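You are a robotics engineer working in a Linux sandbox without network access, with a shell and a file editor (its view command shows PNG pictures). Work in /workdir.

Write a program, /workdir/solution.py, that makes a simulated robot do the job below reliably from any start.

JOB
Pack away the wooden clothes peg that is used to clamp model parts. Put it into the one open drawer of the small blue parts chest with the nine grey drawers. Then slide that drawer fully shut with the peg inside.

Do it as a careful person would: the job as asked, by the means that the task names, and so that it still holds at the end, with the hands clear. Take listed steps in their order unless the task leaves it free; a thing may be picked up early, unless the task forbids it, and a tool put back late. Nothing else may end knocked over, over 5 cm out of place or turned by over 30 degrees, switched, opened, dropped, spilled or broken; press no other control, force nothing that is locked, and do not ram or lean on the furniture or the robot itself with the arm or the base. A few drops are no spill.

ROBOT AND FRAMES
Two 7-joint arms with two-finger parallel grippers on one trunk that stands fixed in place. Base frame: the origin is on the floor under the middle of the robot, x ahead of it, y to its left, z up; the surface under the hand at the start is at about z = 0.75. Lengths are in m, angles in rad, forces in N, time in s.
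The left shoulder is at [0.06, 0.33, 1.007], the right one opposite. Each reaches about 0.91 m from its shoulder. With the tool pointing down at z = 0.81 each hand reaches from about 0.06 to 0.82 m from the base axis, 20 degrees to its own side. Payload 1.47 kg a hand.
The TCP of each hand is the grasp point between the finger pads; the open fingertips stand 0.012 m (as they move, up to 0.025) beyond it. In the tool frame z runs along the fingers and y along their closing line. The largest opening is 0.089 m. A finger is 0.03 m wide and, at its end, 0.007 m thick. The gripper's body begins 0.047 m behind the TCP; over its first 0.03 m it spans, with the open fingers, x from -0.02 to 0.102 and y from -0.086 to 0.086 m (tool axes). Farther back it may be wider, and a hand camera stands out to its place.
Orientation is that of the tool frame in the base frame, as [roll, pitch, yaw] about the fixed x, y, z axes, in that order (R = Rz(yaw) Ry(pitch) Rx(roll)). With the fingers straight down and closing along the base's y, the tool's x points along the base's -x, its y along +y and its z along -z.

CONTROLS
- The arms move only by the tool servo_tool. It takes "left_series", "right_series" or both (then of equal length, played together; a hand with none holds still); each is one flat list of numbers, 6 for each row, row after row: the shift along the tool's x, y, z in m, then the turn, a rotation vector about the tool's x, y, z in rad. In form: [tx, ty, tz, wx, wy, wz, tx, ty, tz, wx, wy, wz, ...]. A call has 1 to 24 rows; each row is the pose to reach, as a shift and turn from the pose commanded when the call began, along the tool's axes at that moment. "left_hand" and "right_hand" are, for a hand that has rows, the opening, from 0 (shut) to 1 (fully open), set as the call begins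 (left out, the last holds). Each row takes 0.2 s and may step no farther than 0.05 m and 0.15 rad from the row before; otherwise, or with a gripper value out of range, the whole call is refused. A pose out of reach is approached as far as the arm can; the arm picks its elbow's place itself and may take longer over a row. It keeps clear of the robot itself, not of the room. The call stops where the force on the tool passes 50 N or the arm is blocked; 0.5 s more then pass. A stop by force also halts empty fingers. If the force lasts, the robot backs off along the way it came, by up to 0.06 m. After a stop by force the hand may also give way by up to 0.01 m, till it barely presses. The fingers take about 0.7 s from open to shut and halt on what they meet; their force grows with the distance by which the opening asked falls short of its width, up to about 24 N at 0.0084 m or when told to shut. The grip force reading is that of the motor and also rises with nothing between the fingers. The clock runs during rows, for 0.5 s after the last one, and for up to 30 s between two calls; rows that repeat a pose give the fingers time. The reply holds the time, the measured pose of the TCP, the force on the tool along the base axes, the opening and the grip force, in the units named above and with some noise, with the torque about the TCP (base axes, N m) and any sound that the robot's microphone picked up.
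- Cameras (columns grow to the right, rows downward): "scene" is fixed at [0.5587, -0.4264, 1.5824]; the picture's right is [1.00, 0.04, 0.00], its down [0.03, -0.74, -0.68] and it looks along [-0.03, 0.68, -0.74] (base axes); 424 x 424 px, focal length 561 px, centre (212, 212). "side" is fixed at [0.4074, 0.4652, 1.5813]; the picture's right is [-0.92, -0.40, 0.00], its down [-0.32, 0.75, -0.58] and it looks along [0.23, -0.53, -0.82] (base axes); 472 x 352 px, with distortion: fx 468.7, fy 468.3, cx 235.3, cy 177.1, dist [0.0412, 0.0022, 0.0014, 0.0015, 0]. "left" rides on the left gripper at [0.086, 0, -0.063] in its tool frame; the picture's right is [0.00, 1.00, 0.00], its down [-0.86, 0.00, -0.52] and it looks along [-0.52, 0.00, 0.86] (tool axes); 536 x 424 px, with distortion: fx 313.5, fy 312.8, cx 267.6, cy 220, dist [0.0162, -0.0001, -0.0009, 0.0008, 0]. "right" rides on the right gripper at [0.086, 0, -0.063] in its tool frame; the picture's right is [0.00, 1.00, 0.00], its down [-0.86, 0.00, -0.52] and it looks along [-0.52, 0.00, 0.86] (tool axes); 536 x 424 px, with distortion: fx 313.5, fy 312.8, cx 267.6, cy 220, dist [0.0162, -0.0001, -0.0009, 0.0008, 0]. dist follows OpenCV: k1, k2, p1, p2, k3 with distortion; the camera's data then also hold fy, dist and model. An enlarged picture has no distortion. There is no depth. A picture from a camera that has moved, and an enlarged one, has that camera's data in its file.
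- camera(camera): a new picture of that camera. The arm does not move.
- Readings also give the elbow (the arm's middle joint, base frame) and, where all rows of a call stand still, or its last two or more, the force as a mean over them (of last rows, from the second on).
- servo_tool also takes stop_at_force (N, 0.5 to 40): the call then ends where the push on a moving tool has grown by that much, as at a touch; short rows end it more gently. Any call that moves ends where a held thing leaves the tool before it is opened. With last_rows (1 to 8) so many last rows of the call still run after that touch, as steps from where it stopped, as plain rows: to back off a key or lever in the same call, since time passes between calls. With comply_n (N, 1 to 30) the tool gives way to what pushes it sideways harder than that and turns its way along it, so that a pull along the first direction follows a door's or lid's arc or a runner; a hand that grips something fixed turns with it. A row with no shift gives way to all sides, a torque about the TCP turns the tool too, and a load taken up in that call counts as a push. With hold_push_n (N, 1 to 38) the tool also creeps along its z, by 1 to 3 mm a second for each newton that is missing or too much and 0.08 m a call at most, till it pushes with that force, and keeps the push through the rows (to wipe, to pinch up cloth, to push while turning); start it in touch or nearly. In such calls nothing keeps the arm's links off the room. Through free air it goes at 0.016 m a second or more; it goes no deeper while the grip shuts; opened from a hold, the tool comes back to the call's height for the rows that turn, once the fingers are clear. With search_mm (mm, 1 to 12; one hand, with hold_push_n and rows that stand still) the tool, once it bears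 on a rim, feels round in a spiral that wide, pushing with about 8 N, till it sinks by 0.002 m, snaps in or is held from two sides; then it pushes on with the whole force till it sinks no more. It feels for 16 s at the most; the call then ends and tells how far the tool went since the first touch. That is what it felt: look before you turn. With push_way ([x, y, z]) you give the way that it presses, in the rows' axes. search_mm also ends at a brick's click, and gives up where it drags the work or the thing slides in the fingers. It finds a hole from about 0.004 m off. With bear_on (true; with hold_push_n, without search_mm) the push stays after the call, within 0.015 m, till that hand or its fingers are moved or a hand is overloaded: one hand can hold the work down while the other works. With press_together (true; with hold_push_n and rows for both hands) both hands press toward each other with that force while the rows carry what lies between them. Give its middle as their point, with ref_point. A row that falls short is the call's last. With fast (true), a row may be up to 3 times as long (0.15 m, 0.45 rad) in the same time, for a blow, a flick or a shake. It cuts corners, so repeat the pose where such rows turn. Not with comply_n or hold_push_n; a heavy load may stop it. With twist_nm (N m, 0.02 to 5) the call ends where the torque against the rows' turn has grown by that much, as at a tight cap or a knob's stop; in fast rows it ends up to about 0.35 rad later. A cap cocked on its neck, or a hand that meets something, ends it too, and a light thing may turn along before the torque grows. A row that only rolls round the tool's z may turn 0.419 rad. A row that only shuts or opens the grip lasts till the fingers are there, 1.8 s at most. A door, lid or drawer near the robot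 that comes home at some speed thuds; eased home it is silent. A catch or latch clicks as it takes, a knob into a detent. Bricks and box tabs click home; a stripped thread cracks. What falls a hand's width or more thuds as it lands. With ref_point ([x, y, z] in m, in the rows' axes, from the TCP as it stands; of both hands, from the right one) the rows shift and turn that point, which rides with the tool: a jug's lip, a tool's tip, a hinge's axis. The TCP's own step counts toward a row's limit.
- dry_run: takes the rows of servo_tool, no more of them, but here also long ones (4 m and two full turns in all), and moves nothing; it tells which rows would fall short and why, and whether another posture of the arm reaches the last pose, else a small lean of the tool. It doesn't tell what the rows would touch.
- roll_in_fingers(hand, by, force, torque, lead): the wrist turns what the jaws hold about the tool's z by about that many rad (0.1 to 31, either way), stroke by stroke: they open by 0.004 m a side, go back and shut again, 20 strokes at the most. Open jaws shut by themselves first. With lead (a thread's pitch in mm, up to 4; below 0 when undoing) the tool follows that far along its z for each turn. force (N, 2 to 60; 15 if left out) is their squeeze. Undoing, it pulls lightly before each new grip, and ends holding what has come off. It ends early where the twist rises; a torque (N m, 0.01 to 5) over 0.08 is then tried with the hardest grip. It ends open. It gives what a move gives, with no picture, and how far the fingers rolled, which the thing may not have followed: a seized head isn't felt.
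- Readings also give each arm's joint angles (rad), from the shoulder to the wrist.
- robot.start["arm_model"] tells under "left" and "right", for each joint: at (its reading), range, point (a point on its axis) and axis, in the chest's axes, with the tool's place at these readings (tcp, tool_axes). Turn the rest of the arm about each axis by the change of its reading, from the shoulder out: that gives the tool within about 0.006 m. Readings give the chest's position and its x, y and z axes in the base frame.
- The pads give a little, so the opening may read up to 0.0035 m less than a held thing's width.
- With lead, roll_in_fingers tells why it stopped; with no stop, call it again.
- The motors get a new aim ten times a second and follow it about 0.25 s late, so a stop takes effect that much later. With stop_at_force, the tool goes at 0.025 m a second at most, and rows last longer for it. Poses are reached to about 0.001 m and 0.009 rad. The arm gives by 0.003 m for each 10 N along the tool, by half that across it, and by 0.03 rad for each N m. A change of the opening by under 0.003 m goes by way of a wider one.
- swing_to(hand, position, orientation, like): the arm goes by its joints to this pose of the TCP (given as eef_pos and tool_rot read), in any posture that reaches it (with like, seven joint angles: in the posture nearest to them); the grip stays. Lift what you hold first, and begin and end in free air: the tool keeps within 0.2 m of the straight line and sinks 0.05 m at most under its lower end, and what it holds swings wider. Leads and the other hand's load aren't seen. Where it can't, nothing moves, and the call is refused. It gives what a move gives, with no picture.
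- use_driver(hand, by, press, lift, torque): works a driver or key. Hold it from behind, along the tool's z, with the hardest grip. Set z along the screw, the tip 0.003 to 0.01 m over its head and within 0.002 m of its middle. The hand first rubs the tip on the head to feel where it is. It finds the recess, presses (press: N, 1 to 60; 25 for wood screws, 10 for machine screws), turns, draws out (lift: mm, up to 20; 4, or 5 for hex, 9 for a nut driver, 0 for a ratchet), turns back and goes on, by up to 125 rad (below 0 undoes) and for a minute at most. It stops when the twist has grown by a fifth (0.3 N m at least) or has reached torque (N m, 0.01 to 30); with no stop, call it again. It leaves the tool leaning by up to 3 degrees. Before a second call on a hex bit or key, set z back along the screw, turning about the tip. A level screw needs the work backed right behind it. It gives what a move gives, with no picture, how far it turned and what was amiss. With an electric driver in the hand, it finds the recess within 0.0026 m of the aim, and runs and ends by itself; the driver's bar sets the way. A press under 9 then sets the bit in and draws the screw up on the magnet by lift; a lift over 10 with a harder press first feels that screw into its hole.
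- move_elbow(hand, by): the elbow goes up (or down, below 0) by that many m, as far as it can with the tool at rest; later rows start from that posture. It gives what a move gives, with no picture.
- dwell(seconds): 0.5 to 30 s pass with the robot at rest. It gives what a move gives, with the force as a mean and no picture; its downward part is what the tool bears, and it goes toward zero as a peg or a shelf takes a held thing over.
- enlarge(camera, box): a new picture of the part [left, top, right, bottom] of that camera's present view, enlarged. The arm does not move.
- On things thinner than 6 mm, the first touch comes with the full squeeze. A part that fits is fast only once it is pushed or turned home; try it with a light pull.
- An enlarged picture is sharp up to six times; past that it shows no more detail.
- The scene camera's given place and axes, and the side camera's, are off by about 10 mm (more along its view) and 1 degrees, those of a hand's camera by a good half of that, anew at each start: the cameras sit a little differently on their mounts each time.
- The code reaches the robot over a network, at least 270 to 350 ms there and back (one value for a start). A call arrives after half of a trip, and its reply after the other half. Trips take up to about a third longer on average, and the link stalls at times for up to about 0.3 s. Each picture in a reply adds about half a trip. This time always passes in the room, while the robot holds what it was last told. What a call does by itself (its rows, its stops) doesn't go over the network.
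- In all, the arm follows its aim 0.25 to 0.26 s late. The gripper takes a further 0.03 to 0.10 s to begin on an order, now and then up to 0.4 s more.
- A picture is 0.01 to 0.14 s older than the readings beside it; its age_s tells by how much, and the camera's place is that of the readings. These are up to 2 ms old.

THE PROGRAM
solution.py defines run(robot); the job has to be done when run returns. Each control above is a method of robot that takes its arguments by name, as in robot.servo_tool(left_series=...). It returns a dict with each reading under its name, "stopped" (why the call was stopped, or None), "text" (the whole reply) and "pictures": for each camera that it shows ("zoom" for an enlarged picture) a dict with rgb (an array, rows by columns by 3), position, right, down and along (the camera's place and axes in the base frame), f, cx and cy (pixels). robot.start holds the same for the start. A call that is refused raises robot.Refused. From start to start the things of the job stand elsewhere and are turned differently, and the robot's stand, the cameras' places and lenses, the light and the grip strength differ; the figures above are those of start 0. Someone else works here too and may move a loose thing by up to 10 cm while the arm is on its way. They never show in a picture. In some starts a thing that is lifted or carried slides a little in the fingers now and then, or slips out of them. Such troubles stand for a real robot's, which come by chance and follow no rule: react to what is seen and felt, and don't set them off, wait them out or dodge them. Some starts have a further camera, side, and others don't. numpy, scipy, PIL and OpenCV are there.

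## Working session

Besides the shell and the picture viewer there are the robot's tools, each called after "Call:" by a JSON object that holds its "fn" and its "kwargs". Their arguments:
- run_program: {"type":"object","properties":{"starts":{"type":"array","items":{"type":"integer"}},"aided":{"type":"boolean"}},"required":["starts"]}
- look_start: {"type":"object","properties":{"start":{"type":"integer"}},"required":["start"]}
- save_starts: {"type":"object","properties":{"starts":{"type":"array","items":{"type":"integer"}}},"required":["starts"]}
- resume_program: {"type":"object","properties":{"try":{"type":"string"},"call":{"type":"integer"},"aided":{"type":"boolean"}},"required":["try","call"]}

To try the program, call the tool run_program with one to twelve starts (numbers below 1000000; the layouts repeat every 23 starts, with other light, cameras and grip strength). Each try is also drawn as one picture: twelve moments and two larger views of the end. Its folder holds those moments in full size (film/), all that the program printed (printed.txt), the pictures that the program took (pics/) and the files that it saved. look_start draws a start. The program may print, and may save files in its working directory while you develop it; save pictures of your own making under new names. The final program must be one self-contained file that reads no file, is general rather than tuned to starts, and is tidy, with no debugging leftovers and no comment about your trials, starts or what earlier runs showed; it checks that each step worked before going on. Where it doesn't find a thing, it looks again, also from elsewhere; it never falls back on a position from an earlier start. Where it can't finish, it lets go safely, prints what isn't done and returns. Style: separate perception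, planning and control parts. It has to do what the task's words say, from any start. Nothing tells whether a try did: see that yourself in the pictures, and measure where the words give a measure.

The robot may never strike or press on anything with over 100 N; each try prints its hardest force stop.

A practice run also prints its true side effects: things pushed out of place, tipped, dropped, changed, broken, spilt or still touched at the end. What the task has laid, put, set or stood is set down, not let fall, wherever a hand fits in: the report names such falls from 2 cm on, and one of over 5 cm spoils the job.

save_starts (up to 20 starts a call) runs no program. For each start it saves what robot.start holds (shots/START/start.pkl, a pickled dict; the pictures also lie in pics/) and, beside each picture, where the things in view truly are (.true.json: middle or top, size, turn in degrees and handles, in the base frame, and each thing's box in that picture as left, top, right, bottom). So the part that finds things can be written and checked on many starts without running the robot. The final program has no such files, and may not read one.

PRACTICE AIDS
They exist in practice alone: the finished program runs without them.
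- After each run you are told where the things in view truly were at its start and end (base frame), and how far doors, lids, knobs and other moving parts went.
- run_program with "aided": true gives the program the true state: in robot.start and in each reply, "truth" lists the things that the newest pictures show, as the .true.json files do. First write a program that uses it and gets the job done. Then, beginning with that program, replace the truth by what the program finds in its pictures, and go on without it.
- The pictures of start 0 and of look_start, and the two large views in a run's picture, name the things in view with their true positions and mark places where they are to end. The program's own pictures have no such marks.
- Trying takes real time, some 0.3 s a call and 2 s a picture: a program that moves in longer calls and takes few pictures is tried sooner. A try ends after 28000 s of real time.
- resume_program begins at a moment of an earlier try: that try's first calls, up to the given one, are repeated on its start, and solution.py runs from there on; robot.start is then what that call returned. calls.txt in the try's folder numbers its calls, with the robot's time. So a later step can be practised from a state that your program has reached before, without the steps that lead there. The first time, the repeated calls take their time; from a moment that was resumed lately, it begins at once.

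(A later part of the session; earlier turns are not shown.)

Call:
{"fn": "run_program", "kwargs": {"starts": [86,109,132,78,101,124,73,90,113,79,87,70]}}

```text
start 86: the program ran to its end; ended at 128 s after 70 calls; force stops 0; side effects: none; picture: runs/029_start86/film.png
truly, at the start (base frame, m): clothes peg middle [0.734, 0.127, 0.755], turned 46.0 degrees; spares drawer middle [0.771, -0.037, 0.873], slid to 0.09 (shut 0.0, open 0.09); spray can middle [0.766, 0.159, 1.299], turned -102.0 degrees; model altar middle [0.565, -0.26, 0.766], turned -118.0 degrees
truly, at the end (base frame, m): clothes peg middle [0.848, -0.037, 0.868], turned -1.0 degrees; spares drawer middle [0.861, -0.037, 0.873], slid to -0.0 (shut 0.0, open 0.09); kitchen roll middle [0.786, 0.018, 1.325], turned -80.0 degrees; spray can middle [0.766, 0.159, 1.299], turned -102.0 degrees; planks drawer middle [0.861, 0.045, 0.873], slid to 0.0 (shut 0.0, open 0.09); kitchen roll middle [0.787, -0.114, 1.325], turned -77.0 degrees; spare bottle cap middle [0.83, -0.033, 0.825], turned -108.0 degrees; mixing ball tin middle [0.832, 0.045, 0.819], turned -90.0 degrees; shields drawer middle [0.861, 0.127, 0.873], slid to 0.0 (shut 0.0, open 0.09); cork rock middle [0.83, 0.124, 0.819], turned -102.0 degrees; mixing balls drawer middle [0.861, 0.045, 0.821], slid to 0.0 (shut 0.0, open 0.09); spare caps drawer middle [0.861, -0.037, 0.821], slid to 0.0 (shut 0.0, open 0.09); bottle cap middle [0.813, -0.146, 0.814], turned -74.0 degrees; small parts chest middle [0.866, 0.045, 0.83], turned -90.0 degrees; masking tape middle [0.786, -0.283, 1.222], turned -94.0 degrees; bottle cap middle [0.873, -0.146, 0.854], turned -82.0 degrees
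truly, parts that move: spares drawer slides from 0 (shut) to 90 (open) mm: 90 at the start, -0 to 90 on the way, -0 at the end; planks drawer slides from 0 (shut) to 90 (open) mm: 0 at the start, 0 to 0 on the way, 0 at the end; shields drawer slides from 0 (shut) to 90 (open) mm: 0 at the start, 0 to 0 on the way, 0 at the end; mixing balls drawer slides from 0 (shut) to 90 (open) mm: 0 at the start, 0 to 0 on the way, 0 at the end; cork rocks drawer slides from 0 (shut) to 90 (open) mm: 0 at the start, 0 to 0 on the way, 0 at the end; spare caps drawer slides from 0 (shut) to 90 (open) mm: 0 at the start, 0 to 0 on the way, 0 at the end; large bases drawer slides from 0 (shut) to 90 (open) mm: 0 at the start, 0 to 0 on the way, 0 at the end; square bases drawer slides from 0 (shut) to 90 (open) mm: 0 at the start, 0 to 0 on the way, 0 at the end
Trying again: the peg no longer shows where it was.
Done: the peg lies in the drawer and the drawer is shut.

start 109: the program ran to its end; ended at 109 s after 56 calls; force stops 0; side effects: none; picture: runs/029_start109/film.png
truly, at the start (base frame, m): clothes peg middle [0.734, 0.127, 0.755], turned 46.0 degrees; spares drawer middle [0.771, -0.037, 0.873], slid to 0.09 (shut 0.0, open 0.09); model altar middle [0.565, -0.26, 0.766], turned -118.0 degrees
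truly, at the end (base frame, m): clothes peg middle [0.846, -0.036, 0.868], turned 0.0 degrees; spares drawer middle [0.861, -0.037, 0.873], slid to -0.0 (shut 0.0, open 0.09); kitchen roll middle [0.786, 0.018, 1.325], turned -80.0 degrees; spray can middle [0.766, 0.159, 1.299], turned -102.0 degrees; planks drawer middle [0.861, 0.045, 0.873], slid to 0.0 (shut 0.0, open 0.09); kitchen roll middle [0.787, -0.114, 1.325], turned -77.0 degrees; spare bottle cap middle [0.83, -0.033, 0.825], turned -108.0 degrees; mixing ball tin middle [0.832, 0.045, 0.819], turned -90.0 degrees; shields drawer middle [0.861, 0.127, 0.873], slid to 0.0 (shut 0.0, open 0.09); cork rock middle [0.83, 0.124, 0.819], turned -102.0 degrees; mixing balls drawer middle [0.861, 0.045, 0.821], slid to 0.0 (shut 0.0, open 0.09); spare caps drawer middle [0.861, -0.037, 0.821], slid to 0.0 (shut 0.0, open 0.09); bottle cap middle [0.813, -0.147, 0.814], turned -74.0 degrees; small parts chest middle [0.866, 0.045, 0.83], turned -90.0 degrees; palette lid middle [0.35, -0.7, 0.756], turned -90.0 degrees; bottle cap middle [0.873, -0.146, 0.854], turned -82.0 degrees
truly, parts that move: spares drawer slides from 0 (shut) to 90 (open) mm: 90 at the start, -0 to 90 on the way, -0 at the end; planks drawer slides from 0 (shut) to 90 (open) mm: 0 at the start, 0 to 0 on the way, 0 at the end; shields drawer slides from 0 (shut) to 90 (open) mm: 0 at the start, 0 to 0 on the way, 0 at the end; mixing balls drawer slides from 0 (shut) to 90 (open) mm: 0 at the start, 0 to 0 on the way, 0 at the end; cork rocks drawer slides from 0 (shut) to 90 (open) mm: 0 at the start, 0 to 0 on the way, 0 at the end; spare caps drawer slides from 0 (shut) to 90 (open) mm: 0 at the start, 0 to 0 on the way, 0 at the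 end; large bases drawer slides from 0 (shut) to 90 (open) mm: 0 at the start, 0 to 0 on the way, 0 at the end; square bases drawer slides from 0 (shut) to 90 (open) mm: 0 at the start, 0 to 0 on the way, 0 at the end
Done: the peg lies in the drawer and the drawer is shut.

start 132: the program ran to its end; ended at 116 s after 57 calls; force stops 0; side effects: none; picture: runs/029_start132/film.png
truly, at the start (base frame, m): clothes peg middle [0.734, 0.127, 0.755], turned 46.0 degrees; spares drawer middle [0.771, -0.037, 0.873], slid to 0.09 (shut 0.0, open 0.09); spray can middle [0.766, 0.159, 1.299], turned -102.0 degrees
truly, at the end (base frame, m): clothes peg middle [0.842, -0.037, 0.868], turned 0.0 degrees; spares drawer middle [0.861, -0.037, 0.873], slid to -0.0 (shut 0.0, open 0.09); kitchen roll middle [0.786, 0.018, 1.325], turned -80.0 degrees; spray can middle [0.766, 0.159, 1.299], turned -102.0 degrees; planks drawer middle [0.861, 0.045, 0.873], slid to 0.0 (shut 0.0, open 0.09); kitchen roll middle [0.787, -0.114, 1.325], turned -77.0 degrees; mixing ball tin middle [0.832, 0.045, 0.819], turned -90.0 degrees; shields drawer middle [0.861, 0.127, 0.873], slid to 0.0 (shut 0.0, open 0.09); cork rock middle [0.83, 0.124, 0.819], turned -102.0 degrees; mixing balls drawer middle [0.861, 0.045, 0.821], slid to 0.0 (shut 0.0, open 0.09); spare caps drawer middle [0.861, -0.037, 0.821], slid to 0.0 (shut 0.0, open 0.09); bottle cap middle [0.813, -0.147, 0.814], turned -74.0 degrees; small parts chest middle [0.866, 0.045, 0.83], turned -90.0 degrees; masking tape middle [0.786, -0.283, 1.222], turned -94.0 degrees; palette lid middle [0.35, -0.7, 0.756], turned -90.0 degrees; bottle cap middle [0.873, -0.146, 0.854], turned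 -82.0 degrees
truly, parts that move: spares drawer slides from 0 (shut) to 90 (open) mm: 90 at the start, -0 to 90 on the way, -0 at the end; planks drawer slides from 0 (shut) to 90 (open) mm: 0 at the start, 0 to 0 on the way, 0 at the end; shields drawer slides from 0 (shut) to 90 (open) mm: 0 at the start, 0 to 0 on the way, 0 at the end; mixing balls drawer slides from 0 (shut) to 90 (open) mm: 0 at the start, 0 to 0 on the way, 0 at the end; cork rocks drawer slides from 0 (shut) to 90 (open) mm: 0 at the start, 0 to 0 on the way, 0 at the end; spare caps drawer slides from 0 (shut) to 90 (open) mm: 0 at the start, 0 to 0 on the way, 0 at the end; large bases drawer slides from 0 (shut) to 90 (open) mm: 0 at the start, 0 to 0 on the way, 0 at the end; square bases drawer slides from 0 (shut) to 90 (open) mm: 0 at the start, 0 to 0 on the way, 0 at the end
Done: the peg lies in the drawer and the drawer is shut.

start 78: the program ran to its end; ended at 143 s after 77 calls; force stops 0; side effects: none; picture: runs/029_start78/film.png
truly, at the start (base frame, m): clothes peg middle [0.677, -0.116, 0.755], turned 58.0 degrees; spares drawer middle [0.821, 0.013, 0.873], slid to 0.09 (shut 0.0, open 0.09)
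truly, at the end (base frame, m): clothes peg middle [0.893, 0.013, 0.868], turned 180.0 degrees; spares drawer middle [0.911, 0.013, 0.873], slid to -0.0 (shut 0.0, open 0.09); masking tape middle [0.836, -0.233, 1.222], turned -94.0 degrees; kitchen roll middle [0.837, -0.064, 1.325], turned -77.0 degrees; masking tape middle [0.836, -0.233, 1.247], turned -94.0 degrees; kitchen roll middle [0.836, 0.068, 1.325], turned -80.0 degrees; masking tape middle [0.836, -0.233, 1.272], turned -95.0 degrees; bottle cap middle [0.863, -0.097, 0.814], turned -74.0 degrees; model tower middle [0.705, -0.195, 0.788], turned -90.0 degrees; planks drawer middle [0.911, 0.095, 0.873], slid to 0.0 (shut 0.0, open 0.09); bottle cap middle [0.923, -0.096, 0.854], turned -82.0 degrees; bottle cap middle [0.863, -0.144, 0.814], turned -71.0 degrees; spray can middle [0.816, 0.209, 1.299], turned -102.0 degrees; spare caps drawer middle [0.911, 0.013, 0.821], slid to 0.0 (shut 0.0, open 0.09); mixing ball tin middle [0.882, 0.095, 0.819], turned -90.0 degrees; bottle cap middle [0.923, -0.145, 0.854], turned -68.0 degrees
truly, parts that move: spares drawer slides from 0 (shut) to 90 (open) mm: 90 at the start, -0 to 90 on the way, -0 at the end; planks drawer slides from 0 (shut) to 90 (open) mm: 0 at the start, 0 to 0 on the way, 0 at the end; shields drawer slides from 0 (shut) to 90 (open) mm: 0 at the start, 0 to 0 on the way, 0 at the end; mixing balls drawer slides from 0 (shut) to 90 (open) mm: 0 at the start, 0 to 0 on the way, 0 at the end; cork rocks drawer slides from 0 (shut) to 90 (open) mm: 0 at the start, 0 to 0 on the way, 0 at the end; spare caps drawer slides from 0 (shut) to 90 (open) mm: 0 at the start, 0 to 0 on the way, 0 at the end; square bases drawer slides from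 0 (shut) to 90 (open) mm: 0 at the start, 0 to 0 on the way, 0 at the end; large bases drawer slides from 0 (shut) to 90 (open) mm: 0 at the start, 0 to 0 on the way, 0 at the end
Done: the peg lies in the drawer and the drawer is shut.

start 101: the program ran to its end; ended at 227 s after 124 calls; force stops 0; side effects: none; picture: runs/029_start101/film.png
truly, at the start (base frame, m): clothes peg middle [0.677, -0.116, 0.755], turned 58.0 degrees; spares drawer middle [0.821, 0.013, 0.873], slid to 0.09 (shut 0.0, open 0.09)
truly, at the end (base frame, m): clothes peg middle [0.924, 0.003, 0.868], turned 179.0 degrees; spares drawer middle [0.911, 0.013, 0.873], slid to -0.0 (shut 0.0, open 0.09); kitchen roll middle [0.837, -0.064, 1.325], turned -77.0 degrees; masking tape middle [0.836, -0.233, 1.222], turned -94.0 degrees; kitchen roll middle [0.836, 0.068, 1.325], turned -80.0 degrees; masking tape middle [0.836, -0.233, 1.247], turned -94.0 degrees; masking tape middle [0.836, -0.233, 1.272], turned -95.0 degrees; spare bottle cap middle [0.88, 0.017, 0.825], turned -108.0 degrees; bottle cap middle [0.863, -0.097, 0.814], turned -74.0 degrees; model tower middle [0.705, -0.195, 0.788], turned -90.0 degrees; planks drawer middle [0.911, 0.095, 0.873], slid to 0.0 (shut 0.0, open 0.09); bottle cap middle [0.923, -0.096, 0.854], turned -82.0 degrees; spray can middle [0.816, 0.209, 1.299], turned -102.0 degrees; bottle cap middle [0.863, -0.144, 0.814], turned -71.0 degrees; spare caps drawer middle [0.911, 0.013, 0.821], slid to 0.0 (shut 0.0, open 0.09); mixing ball tin middle [0.882, 0.095, 0.819], turned -90.0 degrees
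truly, parts that move: spares drawer slides from 0 (shut) to 90 (open) mm: 90 at the start, -0 to 90 on the way, -0 at the end; planks drawer slides from 0 (shut) to 90 (open) mm: 0 at the start, 0 to 0 on the way, 0 at the end; shields drawer slides from 0 (shut) to 90 (open) mm: 0 at the start, 0 to 0 on the way, 0 at the end; mixing balls drawer slides from 0 (shut) to 90 (open) mm: 0 at the start, 0 to 0 on the way, 0 at the end; cork rocks drawer slides from 0 (shut) to 90 (open) mm: 0 at the start, 0 to 0 on the way, 0 at the end; spare caps drawer slides from 0 (shut) to 90 (open) mm: 0 at the start, 0 to 0 on the way, 0 at the end; square bases drawer slides from 0 (shut) to 90 (open) mm: 0 at the start, 0 to 0 on the way, 0 at the end; large bases drawer slides from 0 (shut) to 90 (open) mm: 0 at the start, 0 to 0 on the way, 0 at the end
Trying again: the peg slipped out of the fingers.
Trying again: the peg slipped out of the fingers.
Done: the peg lies in the drawer and the drawer is shut.

start 124: the program ran to its end; ended at 228 s after 130 calls; force stops 0; side effects: none; picture: runs/029_start124/film.png
truly, at the start (base frame, m): clothes peg middle [0.677, -0.116, 0.755], turned 58.0 degrees; spares drawer middle [0.821, 0.013, 0.873], slid to 0.09 (shut 0.0, open 0.09)
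truly, at the end (base frame, m): clothes peg middle [0.896, 0.011, 0.868], turned 179.0 degrees; spares drawer middle [0.911, 0.013, 0.873], slid to -0.0 (shut 0.0, open 0.09); kitchen roll middle [0.837, -0.064, 1.325], turned -77.0 degrees; masking tape middle [0.836, -0.233, 1.222], turned -94.0 degrees; kitchen roll middle [0.836, 0.068, 1.325], turned -80.0 degrees; masking tape middle [0.836, -0.233, 1.247], turned -94.0 degrees; spare bottle cap middle [0.88, 0.017, 0.825], turned -108.0 degrees; bottle cap middle [0.863, -0.097, 0.814], turned -74.0 degrees; model tower middle [0.705, -0.195, 0.788], turned -90.0 degrees; planks drawer middle [0.911, 0.095, 0.873], slid to 0.0 (shut 0.0, open 0.09); bottle cap middle [0.923, -0.096, 0.854], turned -82.0 degrees; bottle cap middle [0.863, -0.144, 0.814], turned -71.0 degrees; spray can middle [0.816, 0.209, 1.299], turned -102.0 degrees; spare caps drawer middle [0.911, 0.013, 0.821], slid to 0.0 (shut 0.0, open 0.09); mixing ball tin middle [0.882, 0.095, 0.819], turned -90.0 degrees; bottle cap middle [0.923, -0.145, 0.854], turned -68.0 degrees
truly, parts that move: spares drawer slides from 0 (shut) to 90 (open) mm: 90 at the start, -0 to 90 on the way, -0 at the end; planks drawer slides from 0 (shut) to 90 (open) mm: 0 at the start, 0 to 0 on the way, 0 at the end; shields drawer slides from 0 (shut) to 90 (open) mm: 0 at the start, 0 to 0 on the way, 0 at the end; mixing balls drawer slides from 0 (shut) to 90 (open) mm: 0 at the start, 0 to 0 on the way, 0 at the end; spare caps drawer slides from 0 (shut) to 90 (open) mm: 0 at the start, 0 to 0 on the way, 0 at the end; cork rocks drawer slides from 0 (shut) to 90 (open) mm: 0 at the start, 0 to 0 on the way, 0 at the end; large bases drawer slides from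 0 (shut) to 90 (open) mm: 0 at the start, 0 to 0 on the way, 0 at the end; square bases drawer slides from 0 (shut) to 90 (open) mm: 0 at the start, 0 to 0 on the way, 0 at the end
Trying again: the peg no longer shows where it was.
Trying again: a move of the right arm stopped: stopped in row 8 (right hand): the held thing left the tool; the commanded pose is now the measured one.
Done: the peg lies in the drawer and the drawer is shut.

start 73: the program ran to its end; ended at 106 s after 55 calls; force stops 0; side effects: none; picture: runs/029_start73/film.png
truly, at the start (base frame, m): clothes peg middle [0.665, -0.003, 0.755], turned 66.0 degrees; spares drawer middle [0.771, 0.013, 0.873], slid to 0.09 (shut 0.0, open 0.09); masking tape middle [0.786, -0.233, 1.222], turned -94.0 degrees; spray can middle [0.766, 0.209, 1.299], turned -102.0 degrees; kitchen roll middle [0.787, -0.064, 1.325], turned -77.0 degrees
truly, at the end (base frame, m): clothes peg middle [0.85, 0.011, 0.868], turned -1.0 degrees; spares drawer middle [0.861, 0.013, 0.873], slid to -0.0 (shut 0.0, open 0.09); kitchen roll middle [0.786, 0.068, 1.325], turned -80.0 degrees; spray can middle [0.766, 0.209, 1.299], turned -102.0 degrees; planks drawer middle [0.861, 0.095, 0.873], slid to 0.0 (shut 0.0, open 0.09); kitchen roll middle [0.787, -0.064, 1.325], turned -77.0 degrees; spare bottle cap middle [0.83, 0.017, 0.825], turned -108.0 degrees; mixing ball tin middle [0.832, 0.095, 0.819], turned -90.0 degrees; shields drawer middle [0.861, 0.177, 0.873], slid to 0.0 (shut 0.0, open 0.09); palette lid middle [0.35, -0.65, 0.756], turned -90.0 degrees; cork rock middle [0.83, 0.174, 0.819], turned -102.0 degrees; spare caps drawer middle [0.861, 0.013, 0.821], slid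 to 0.0 (shut 0.0, open 0.09); mixing balls drawer middle [0.861, 0.095, 0.821], slid to 0.0 (shut 0.0, open 0.09); bottle cap middle [0.813, -0.096, 0.814], turned -74.0 degrees; small parts chest middle [0.866, 0.095, 0.83], turned -90.0 degrees; masking tape middle [0.786, -0.233, 1.222], turned -94.0 degrees
truly, parts that move: spares drawer slides from 0 (shut) to 90 (open) mm: 90 at the start, -0 to 90 on the way, -0 at the end; planks drawer slides from 0 (shut) to 90 (open) mm: 0 at the start, 0 to 0 on the way, 0 at the end; shields drawer slides from 0 (shut) to 90 (open) mm: 0 at the start, 0 to 0 on the way, 0 at the end; mixing balls drawer slides from 0 (shut) to 90 (open) mm: 0 at the start, 0 to 0 on the way, 0 at the end; cork rocks drawer slides from 0 (shut) to 90 (open) mm: 0 at the start, 0 to 0 on the way, 0 at the end; spare caps drawer slides from 0 (shut) to 90 (open) mm: 0 at the start, 0 to 0 on the way, 0 at the end; square bases drawer slides from 0 (shut) to 90 (open) mm: 0 at the start, 0 to 0 on the way, 0 at the end; large bases drawer slides from 0 (shut) to 90 (open) mm: 0 at the start, 0 to 0 on the way, 0 at the end
Done: the peg lies in the drawer and the drawer is shut.

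start 90: the program ran to its end; ended at 106 s after 55 calls; force stops 0; side effects: none; picture: runs/029_start90/film.png
truly, at the start (base frame, m): clothes peg middle [0.663, 0.037, 0.755], turned 124.0 degrees; spares drawer middle [0.771, -0.037, 0.873], slid to 0.09 (shut 0.0, open 0.09); spray can middle [0.766, 0.159, 1.299], turned -102.0 degrees; masking tape middle [0.786, -0.283, 1.222], turned -94.0 degrees; masking tape middle [0.786, -0.283, 1.247], turned -94.0 degrees
truly, at the end (base frame, m): clothes peg middle [0.844, -0.036, 0.868], turned -180.0 degrees; spares drawer middle [0.861, -0.037, 0.873], slid to -0.0 (shut 0.0, open 0.09); masking tape middle [0.786, -0.283, 1.222], turned -94.0 degrees; kitchen roll middle [0.787, -0.114, 1.325], turned -77.0 degrees; kitchen roll middle [0.786, 0.018, 1.325], turned -80.0 degrees; masking tape middle [0.786, -0.283, 1.247], turned -94.0 degrees; masking tape middle [0.786, -0.283, 1.272], turned -95.0 degrees; spare bottle cap middle [0.83, -0.033, 0.825], turned -108.0 degrees; model tower middle [0.655, -0.245, 0.788], turned -90.0 degrees; bottle cap middle [0.813, -0.147, 0.814], turned -74.0 degrees; planks drawer middle [0.861, 0.045, 0.873], slid to 0.0 (shut 0.0, open 0.09); bottle cap middle [0.873, -0.146, 0.854], turned -82.0 degrees; bottle cap middle [0.813, -0.194, 0.814], turned -71.0 degrees; spray can middle [0.766, 0.159, 1.299], turned -102.0 degrees; spare caps drawer middle [0.861, -0.037, 0.821], slid to 0.0 (shut 0.0, open 0.09); mixing ball tin middle [0.832, 0.045, 0.819], turned -90.0 degrees
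truly, parts that move: spares drawer slides from 0 (shut) to 90 (open) mm: 90 at the start, -0 to 90 on the way, -0 at the end; planks drawer slides from 0 (shut) to 90 (open) mm: 0 at the start, 0 to 0 on the way, 0 at the end; shields drawer slides from 0 (shut) to 90 (open) mm: 0 at the start, 0 to 0 on the way, 0 at the end; mixing balls drawer slides from 0 (shut) to 90 (open) mm: 0 at the start, 0 to 0 on the way, 0 at the end; spare caps drawer slides from 0 (shut) to 90 (open) mm: 0 at the start, 0 to 0 on the way, 0 at the end; cork rocks drawer slides from 0 (shut) to 90 (open) mm: 0 at the start, 0 to 0 on the way, 0 at the end; large bases drawer slides from 0 (shut) to 90 (open) mm: 0 at the start, 0 to 0 on the way, 0 at the end; small bases drawer slides from 0 (shut) to 90 (open) mm: 0 at the start, 0 to 0 on the way, 0 at the end
Done: the peg lies in the drawer and the drawer is shut.

start 113: the program ran to its end; ended at 111 s after 56 calls; force stops 0; side effects: none; picture: runs/029_start113/film.png
truly, at the start (base frame, m): clothes peg middle [0.663, 0.037, 0.755], turned 124.0 degrees; spares drawer middle [0.771, -0.037, 0.873], slid to 0.09 (shut 0.0, open 0.09); spray can middle [0.766, 0.159, 1.299], turned -102.0 degrees; kitchen roll middle [0.786, 0.018, 1.325], turned -80.0 degrees
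truly, at the end (base frame, m): clothes peg middle [0.848, -0.037, 0.868], turned 179.0 degrees; spares drawer middle [0.861, -0.037, 0.873], slid to -0.0 (shut 0.0, open 0.09); kitchen roll middle [0.787, -0.114, 1.325], turned -77.0 degrees; kitchen roll middle [0.786, 0.018, 1.325], turned -80.0 degrees; spare bottle cap middle [0.83, -0.033, 0.825], turned -108.0 degrees; bottle cap middle [0.813, -0.147, 0.814], turned -74.0 degrees; model tower middle [0.655, -0.245, 0.788], turned -90.0 degrees; planks drawer middle [0.861, 0.045, 0.873], slid to 0.0 (shut 0.0, open 0.09); bottle cap middle [0.873, -0.146, 0.854], turned -82.0 degrees; bottle cap middle [0.813, -0.194, 0.814], turned -71.0 degrees; spray can middle [0.766, 0.159, 1.299], turned -102.0 degrees; spare caps drawer middle [0.861, -0.037, 0.821], slid to 0.0 (shut 0.0, open 0.09); mixing ball tin middle [0.832, 0.045, 0.819], turned -90.0 degrees; bottle cap middle [0.873, -0.195, 0.854], turned -68.0 degrees; sun yellow paint bottle middle [0.813, -0.147, 0.79], turned -74.0 degrees; model altar middle [0.565, -0.26, 0.766], turned -118.0 degrees
truly, parts that move: spares drawer slides from 0 (shut) to 90 (open) mm: 90 at the start, -0 to 90 on the way, -0 at the end; planks drawer slides from 0 (shut) to 90 (open) mm: 0 at the start, 0 to 0 on the way, 0 at the end; shields drawer slides from 0 (shut) to 90 (open) mm: 0 at the start, 0 to 0 on the way, -0 at the end; mixing balls drawer slides from 0 (shut) to 90 (open) mm: 0 at the start, 0 to 0 on the way, 0 at the end; spare caps drawer slides from 0 (shut) to 90 (open) mm: 0 at the start, 0 to 0 on the way, 0 at the end; cork rocks drawer slides from 0 (shut) to 90 (open) mm: 0 at the start, 0 to 0 on the way, 0 at the end; large bases drawer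 slides from 0 (shut) to 90 (open) mm: 0 at the start, 0 to 0 on the way, 0 at the end; small bases drawer slides from 0 (shut) to 90 (open) mm: 0 at the start, 0 to 0 on the way, 0 at the end
Done: the peg lies in the drawer and the drawer is shut.

start 79: the program ran to its end; ended at 118 s after 65 calls; force stops 0; side effects: none; picture: runs/029_start79/film.png
truly, at the start (base frame, m): clothes peg middle [0.243, 0.079, 0.755], turned -119.0 degrees; spares drawer middle [0.771, -0.037, 0.873], slid to 0.09 (shut 0.0, open 0.09); spray can middle [0.766, 0.159, 1.299], turned -102.0 degrees; kitchen roll middle [0.787, -0.114, 1.325], turned -77.0 degrees; masking tape middle [0.786, -0.283, 1.222], turned -94.0 degrees; masking tape middle [0.786, -0.283, 1.247], turned -94.0 degrees
truly, at the end (base frame, m): clothes peg middle [0.87, -0.057, 0.868], turned -180.0 degrees; spares drawer middle [0.861, -0.037, 0.873], slid to -0.0 (shut 0.0, open 0.09); kitchen roll middle [0.786, 0.018, 1.325], turned -80.0 degrees; spray can middle [0.766, 0.159, 1.299], turned -102.0 degrees; planks drawer middle [0.861, 0.045, 0.873], slid to 0.0 (shut 0.0, open 0.09); kitchen roll middle [0.787, -0.114, 1.325], turned -77.0 degrees; spare bottle cap middle [0.83, -0.033, 0.825], turned -108.0 degrees; mixing ball tin middle [0.832, 0.045, 0.819], turned -90.0 degrees; shields drawer middle [0.861, 0.127, 0.873], slid to 0.0 (shut 0.0, open 0.09); spare caps drawer middle [0.861, -0.037, 0.821], slid to 0.0 (shut 0.0, open 0.09); cork rock middle [0.83, 0.124, 0.819], turned -102.0 degrees; mixing balls drawer middle [0.861, 0.045, 0.821], slid to 0.0 (shut 0.0, open 0.09); bottle cap middle [0.813, -0.147, 0.814], turned -74.0 degrees; small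 parts chest middle [0.866, 0.045, 0.83], turned -90.0 degrees; masking tape middle [0.786, -0.283, 1.222], turned -94.0 degrees; bottle cap middle [0.873, -0.146, 0.854], turned -82.0 degrees
truly, parts that move: spares drawer slides from 0 (shut) to 90 (open) mm: 90 at the start, -0 to 90 on the way, -0 at the end; planks drawer slides from 0 (shut) to 90 (open) mm: 0 at the start, 0 to 0 on the way, 0 at the end; shields drawer slides from 0 (shut) to 90 (open) mm: 0 at the start, 0 to 0 on the way, 0 at the end; mixing balls drawer slides from 0 (shut) to 90 (open) mm: 0 at the start, 0 to 0 on the way, 0 at the end; cork rocks drawer slides from 0 (shut) to 90 (open) mm: 0 at the start, 0 to 0 on the way, 0 at the end; spare caps drawer slides from 0 (shut) to 90 (open) mm: 0 at the start, 0 to 0 on the way, 0 at the end; large bases drawer slides from 0 (shut) to 90 (open) mm: 0 at the start, 0 to 0 on the way, 0 at the end; square bases drawer slides from 0 (shut) to 90 (open) mm: 0 at the start, 0 to 0 on the way, 0 at the end
Done: the peg lies in the drawer and the drawer is shut.

start 87: the program ran to its end; ended at 106 s after 56 calls; force stops 0; side effects: none; picture: runs/029_start87/film.png
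truly, at the start (base frame, m): clothes peg middle [0.58, -0.067, 0.755], turned 63.0 degrees; spares drawer middle [0.771, 0.063, 0.873], slid to 0.09 (shut 0.0, open 0.09); model barrel middle [0.528, -0.262, 0.77], turned -90.0 degrees; model altar middle [0.565, -0.16, 0.766], turned -118.0 degrees; spray can middle [0.766, 0.259, 1.299], turned -102.0 degrees; masking tape middle [0.786, -0.183, 1.222], turned -94.0 degrees; masking tape middle [0.786, -0.183, 1.247], turned -94.0 degrees; masking tape middle [0.786, -0.183, 1.272], turned -95.0 degrees; model tower middle [0.655, -0.145, 0.788], turned -90.0 degrees; kitchen roll middle [0.786, 0.118, 1.325], turned -80.0 degrees
truly, at the end (base frame, m): clothes peg middle [0.848, 0.062, 0.868], turned -1.0 degrees; spares drawer middle [0.861, 0.063, 0.873], slid to -0.0 (shut 0.0, open 0.09); kitchen roll middle [0.786, 0.118, 1.325], turned -80.0 degrees; spray can middle [0.766, 0.259, 1.299], turned -102.0 degrees; planks drawer middle [0.861, 0.145, 0.873], slid to 0.0 (shut 0.0, open 0.09); palette lid middle [0.35, -0.6, 0.756], turned -90.0 degrees; kitchen roll middle [0.787, -0.014, 1.325], turned -77.0 degrees; mixing ball tin middle [0.832, 0.145, 0.819], turned -90.0 degrees; shields drawer middle [0.861, 0.227, 0.873], slid to 0.0 (shut 0.0, open 0.09); spare caps drawer middle [0.861, 0.063, 0.821], slid to 0.0 (shut 0.0, open 0.09); cork rock middle [0.83, 0.224, 0.819], turned -102.0 degrees; mixing balls drawer middle [0.861, 0.145, 0.821], slid to 0.0 (shut 0.0, open 0.09); bottle cap middle [0.813, -0.046, 0.814], turned -74.0 degrees; small parts chest middle [0.866, 0.145, 0.83], turned -90.0 degrees; masking tape middle [0.786, -0.183, 1.222], turned -94.0 degrees; bottle cap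 middle [0.873, -0.046, 0.854], turned -82.0 degrees
truly, parts that move: spares drawer slides from 0 (shut) to 90 (open) mm: 90 at the start, -0 to 90 on the way, -0 at the end; planks drawer slides from 0 (shut) to 90 (open) mm: 0 at the start, 0 to 0 on the way, 0 at the end; shields drawer slides from 0 (shut) to 90 (open) mm: 0 at the start, 0 to 0 on the way, 0 at the end; mixing balls drawer slides from 0 (shut) to 90 (open) mm: 0 at the start, 0 to 0 on the way, 0 at the end; spare caps drawer slides from 0 (shut) to 90 (open) mm: 0 at the start, 0 to 0 on the way, 0 at the end; cork rocks drawer slides from 0 (shut) to 90 (open) mm: 0 at the start, 0 to 0 on the way, 0 at the end; square bases drawer slides from 0 (shut) to 90 (open) mm: 0 at the start, 0 to 0 on the way, 0 at the end; large bases drawer slides from 0 (shut) to 90 (open) mm: 0 at the start, 0 to 0 on the way, 0 at the end
Done: the peg lies in the drawer and the drawer is shut.

start 70: the program ran to its end; ended at 165 s after 92 calls; force stops 0; side effects: none; picture: runs/029_start70/film.png
truly, at the start (base frame, m): clothes peg middle [0.542, -0.118, 0.755], turned -28.0 degrees; spares drawer middle [0.771, 0.013, 0.873], slid to 0.09 (shut 0.0, open 0.09); model altar middle [0.565, -0.21, 0.766], turned -118.0 degrees; model barrel middle [0.528, -0.312, 0.77], turned -90.0 degrees; spray can middle [0.766, 0.209, 1.299], turned -102.0 degrees; model tower middle [0.655, -0.195, 0.788], turned -90.0 degrees; masking tape middle [0.786, -0.233, 1.222], turned -94.0 degrees
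truly, at the end (base frame, m): clothes peg middle [0.847, 0.012, 0.868], turned 0.0 degrees; spares drawer middle [0.861, 0.013, 0.873], slid to -0.0 (shut 0.0, open 0.09); kitchen roll middle [0.786, 0.068, 1.325], turned -80.0 degrees; spray can middle [0.766, 0.209, 1.299], turned -102.0 degrees; planks drawer middle [0.861, 0.095, 0.873], slid to 0.0 (shut 0.0, open 0.09); kitchen roll middle [0.787, -0.064, 1.325], turned -77.0 degrees; spare bottle cap middle [0.83, 0.017, 0.825], turned -108.0 degrees; mixing ball tin middle [0.832, 0.095, 0.819], turned -90.0 degrees; shields drawer middle [0.861, 0.177, 0.873], slid to 0.0 (shut 0.0, open 0.09); palette lid middle [0.35, -0.65, 0.756], turned -90.0 degrees; spare caps drawer middle [0.861, 0.013, 0.821], slid to 0.0 (shut 0.0, open 0.09); cork rock middle [0.83, 0.174, 0.819], turned -102.0 degrees; mixing balls drawer middle [0.861, 0.095, 0.821], slid to 0.0 (shut 0.0, open 0.09); bottle cap middle [0.813, -0.097, 0.814], turned -74.0 degrees; small parts chest middle [0.866, 0.095, 0.83], turned -90.0 degrees; masking tape middle [0.786, -0.233, 1.222], turned -94.0 degrees
truly, parts that move: spares drawer slides from 0 (shut) to 90 (open) mm: 90 at the start, -0 to 90 on the way, -0 at the end; planks drawer slides from 0 (shut) to 90 (open) mm: 0 at the start, 0 to 0 on the way, 0 at the end; shields drawer slides from 0 (shut) to 90 (open) mm: 0 at the start, 0 to 0 on the way, 0 at the end; mixing balls drawer slides from 0 (shut) to 90 (open) mm: 0 at the start, 0 to 0 on the way, 0 at the end; cork rocks drawer slides from 0 (shut) to 90 (open) mm: 0 at the start, 0 to 0 on the way, 0 at the end; spare caps drawer slides from 0 (shut) to 90 (open) mm: 0 at the start, 0 to 0 on the way, 0 at the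 end; large bases drawer slides from 0 (shut) to 90 (open) mm: 0 at the start, 0 to 0 on the way, 0 at the end; small bases drawer slides from 0 (shut) to 90 (open) mm: 0 at the start, 0 to 0 on the way, 0 at the end
Trying again: the peg no longer shows where it was.
Trying again: the peg slipped out of the fingers.
Done: the peg lies in the drawer and the drawer is shut.
```

```bash
cd /workdir && ls -l --time-style=full-iso solution.py && wc -l solution.py && python3 -m py_compile solution.py && echo compiled && grep -nE "truth|open\(|pickle|np\.load|imread|imwrite|\.save\(" solution.py; grep -nE "^(import|from) " solution.py; ls -dlt --time-style=full-iso */ | head -8; ls -lt --time-style=full-iso runs 2>/dev/null | head -6
```

```text
-rw-r--r-- 1 agent agent 59637 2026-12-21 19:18:22.545855113 +0000 solution.py
1273 solution.py
compiled
635:    def shift_to_open(self, pose, shape):
641:    def in_the_open(self, pose, shape):
642:        return shifted(pose, sum(self.shift_to_open(pose, shape)))
646:        back, up = self.shift_to_open(pose, shape)
655:        return [[self.in_the_open(pose, shape) for pose in line(start, entry, 0.04)], [corner], [goal]]
1009:            if self.travel(self.room.in_the_open(pose, self.shape(opening)), opening):
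1135:        self.carry(self.room.in_the_open(stow_pose(self.chest, OVER_RIM), self.shape()))
10:import contextlib
11:import itertools
12:from dataclasses import dataclass, replace
14:import cv2
15:import numpy as np
16:from scipy.optimize import least_squares
17:from scipy.spatial import cKDTree
18:from scipy.spatial.transform import Rotation
drwxr-xr-x   2 agent agent 4096 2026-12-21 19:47:56.874761578 +0000 __pycache__/
drwxr-xr-x 100 agent agent 4096 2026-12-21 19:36:28.261892532 +0000 runs/
drwxr-xr-x   3 agent agent 4096 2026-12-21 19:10:30.081838830 +0000 dev/
drwxr-xr-x  42 agent agent 4096 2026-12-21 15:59:55.089444731 +0000 shots/
drwxr-xr-x   2 agent agent 4096 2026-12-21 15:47:48.665419695 +0000 pics/
drwxr-xr-x   3 agent agent 4096 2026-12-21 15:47:48.648703376 +0000 start0/
total 392
drwxr-xr-x 4 agent agent 4096 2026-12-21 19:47:40.769915710 +0000 029_start124
drwxr-xr-x 4 agent agent 4096 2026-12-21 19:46:34.797913436 +0000 029_start101
drwxr-xr-x 4 agent agent 4096 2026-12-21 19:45:01.273910213 +0000 029_start70
drwxr-xr-x 4 agent agent 4096 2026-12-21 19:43:33.477907187 +0000 029_start78
drwxr-xr-x 4 agent agent 4096 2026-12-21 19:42:27.077904898 +0000 029_start87
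```

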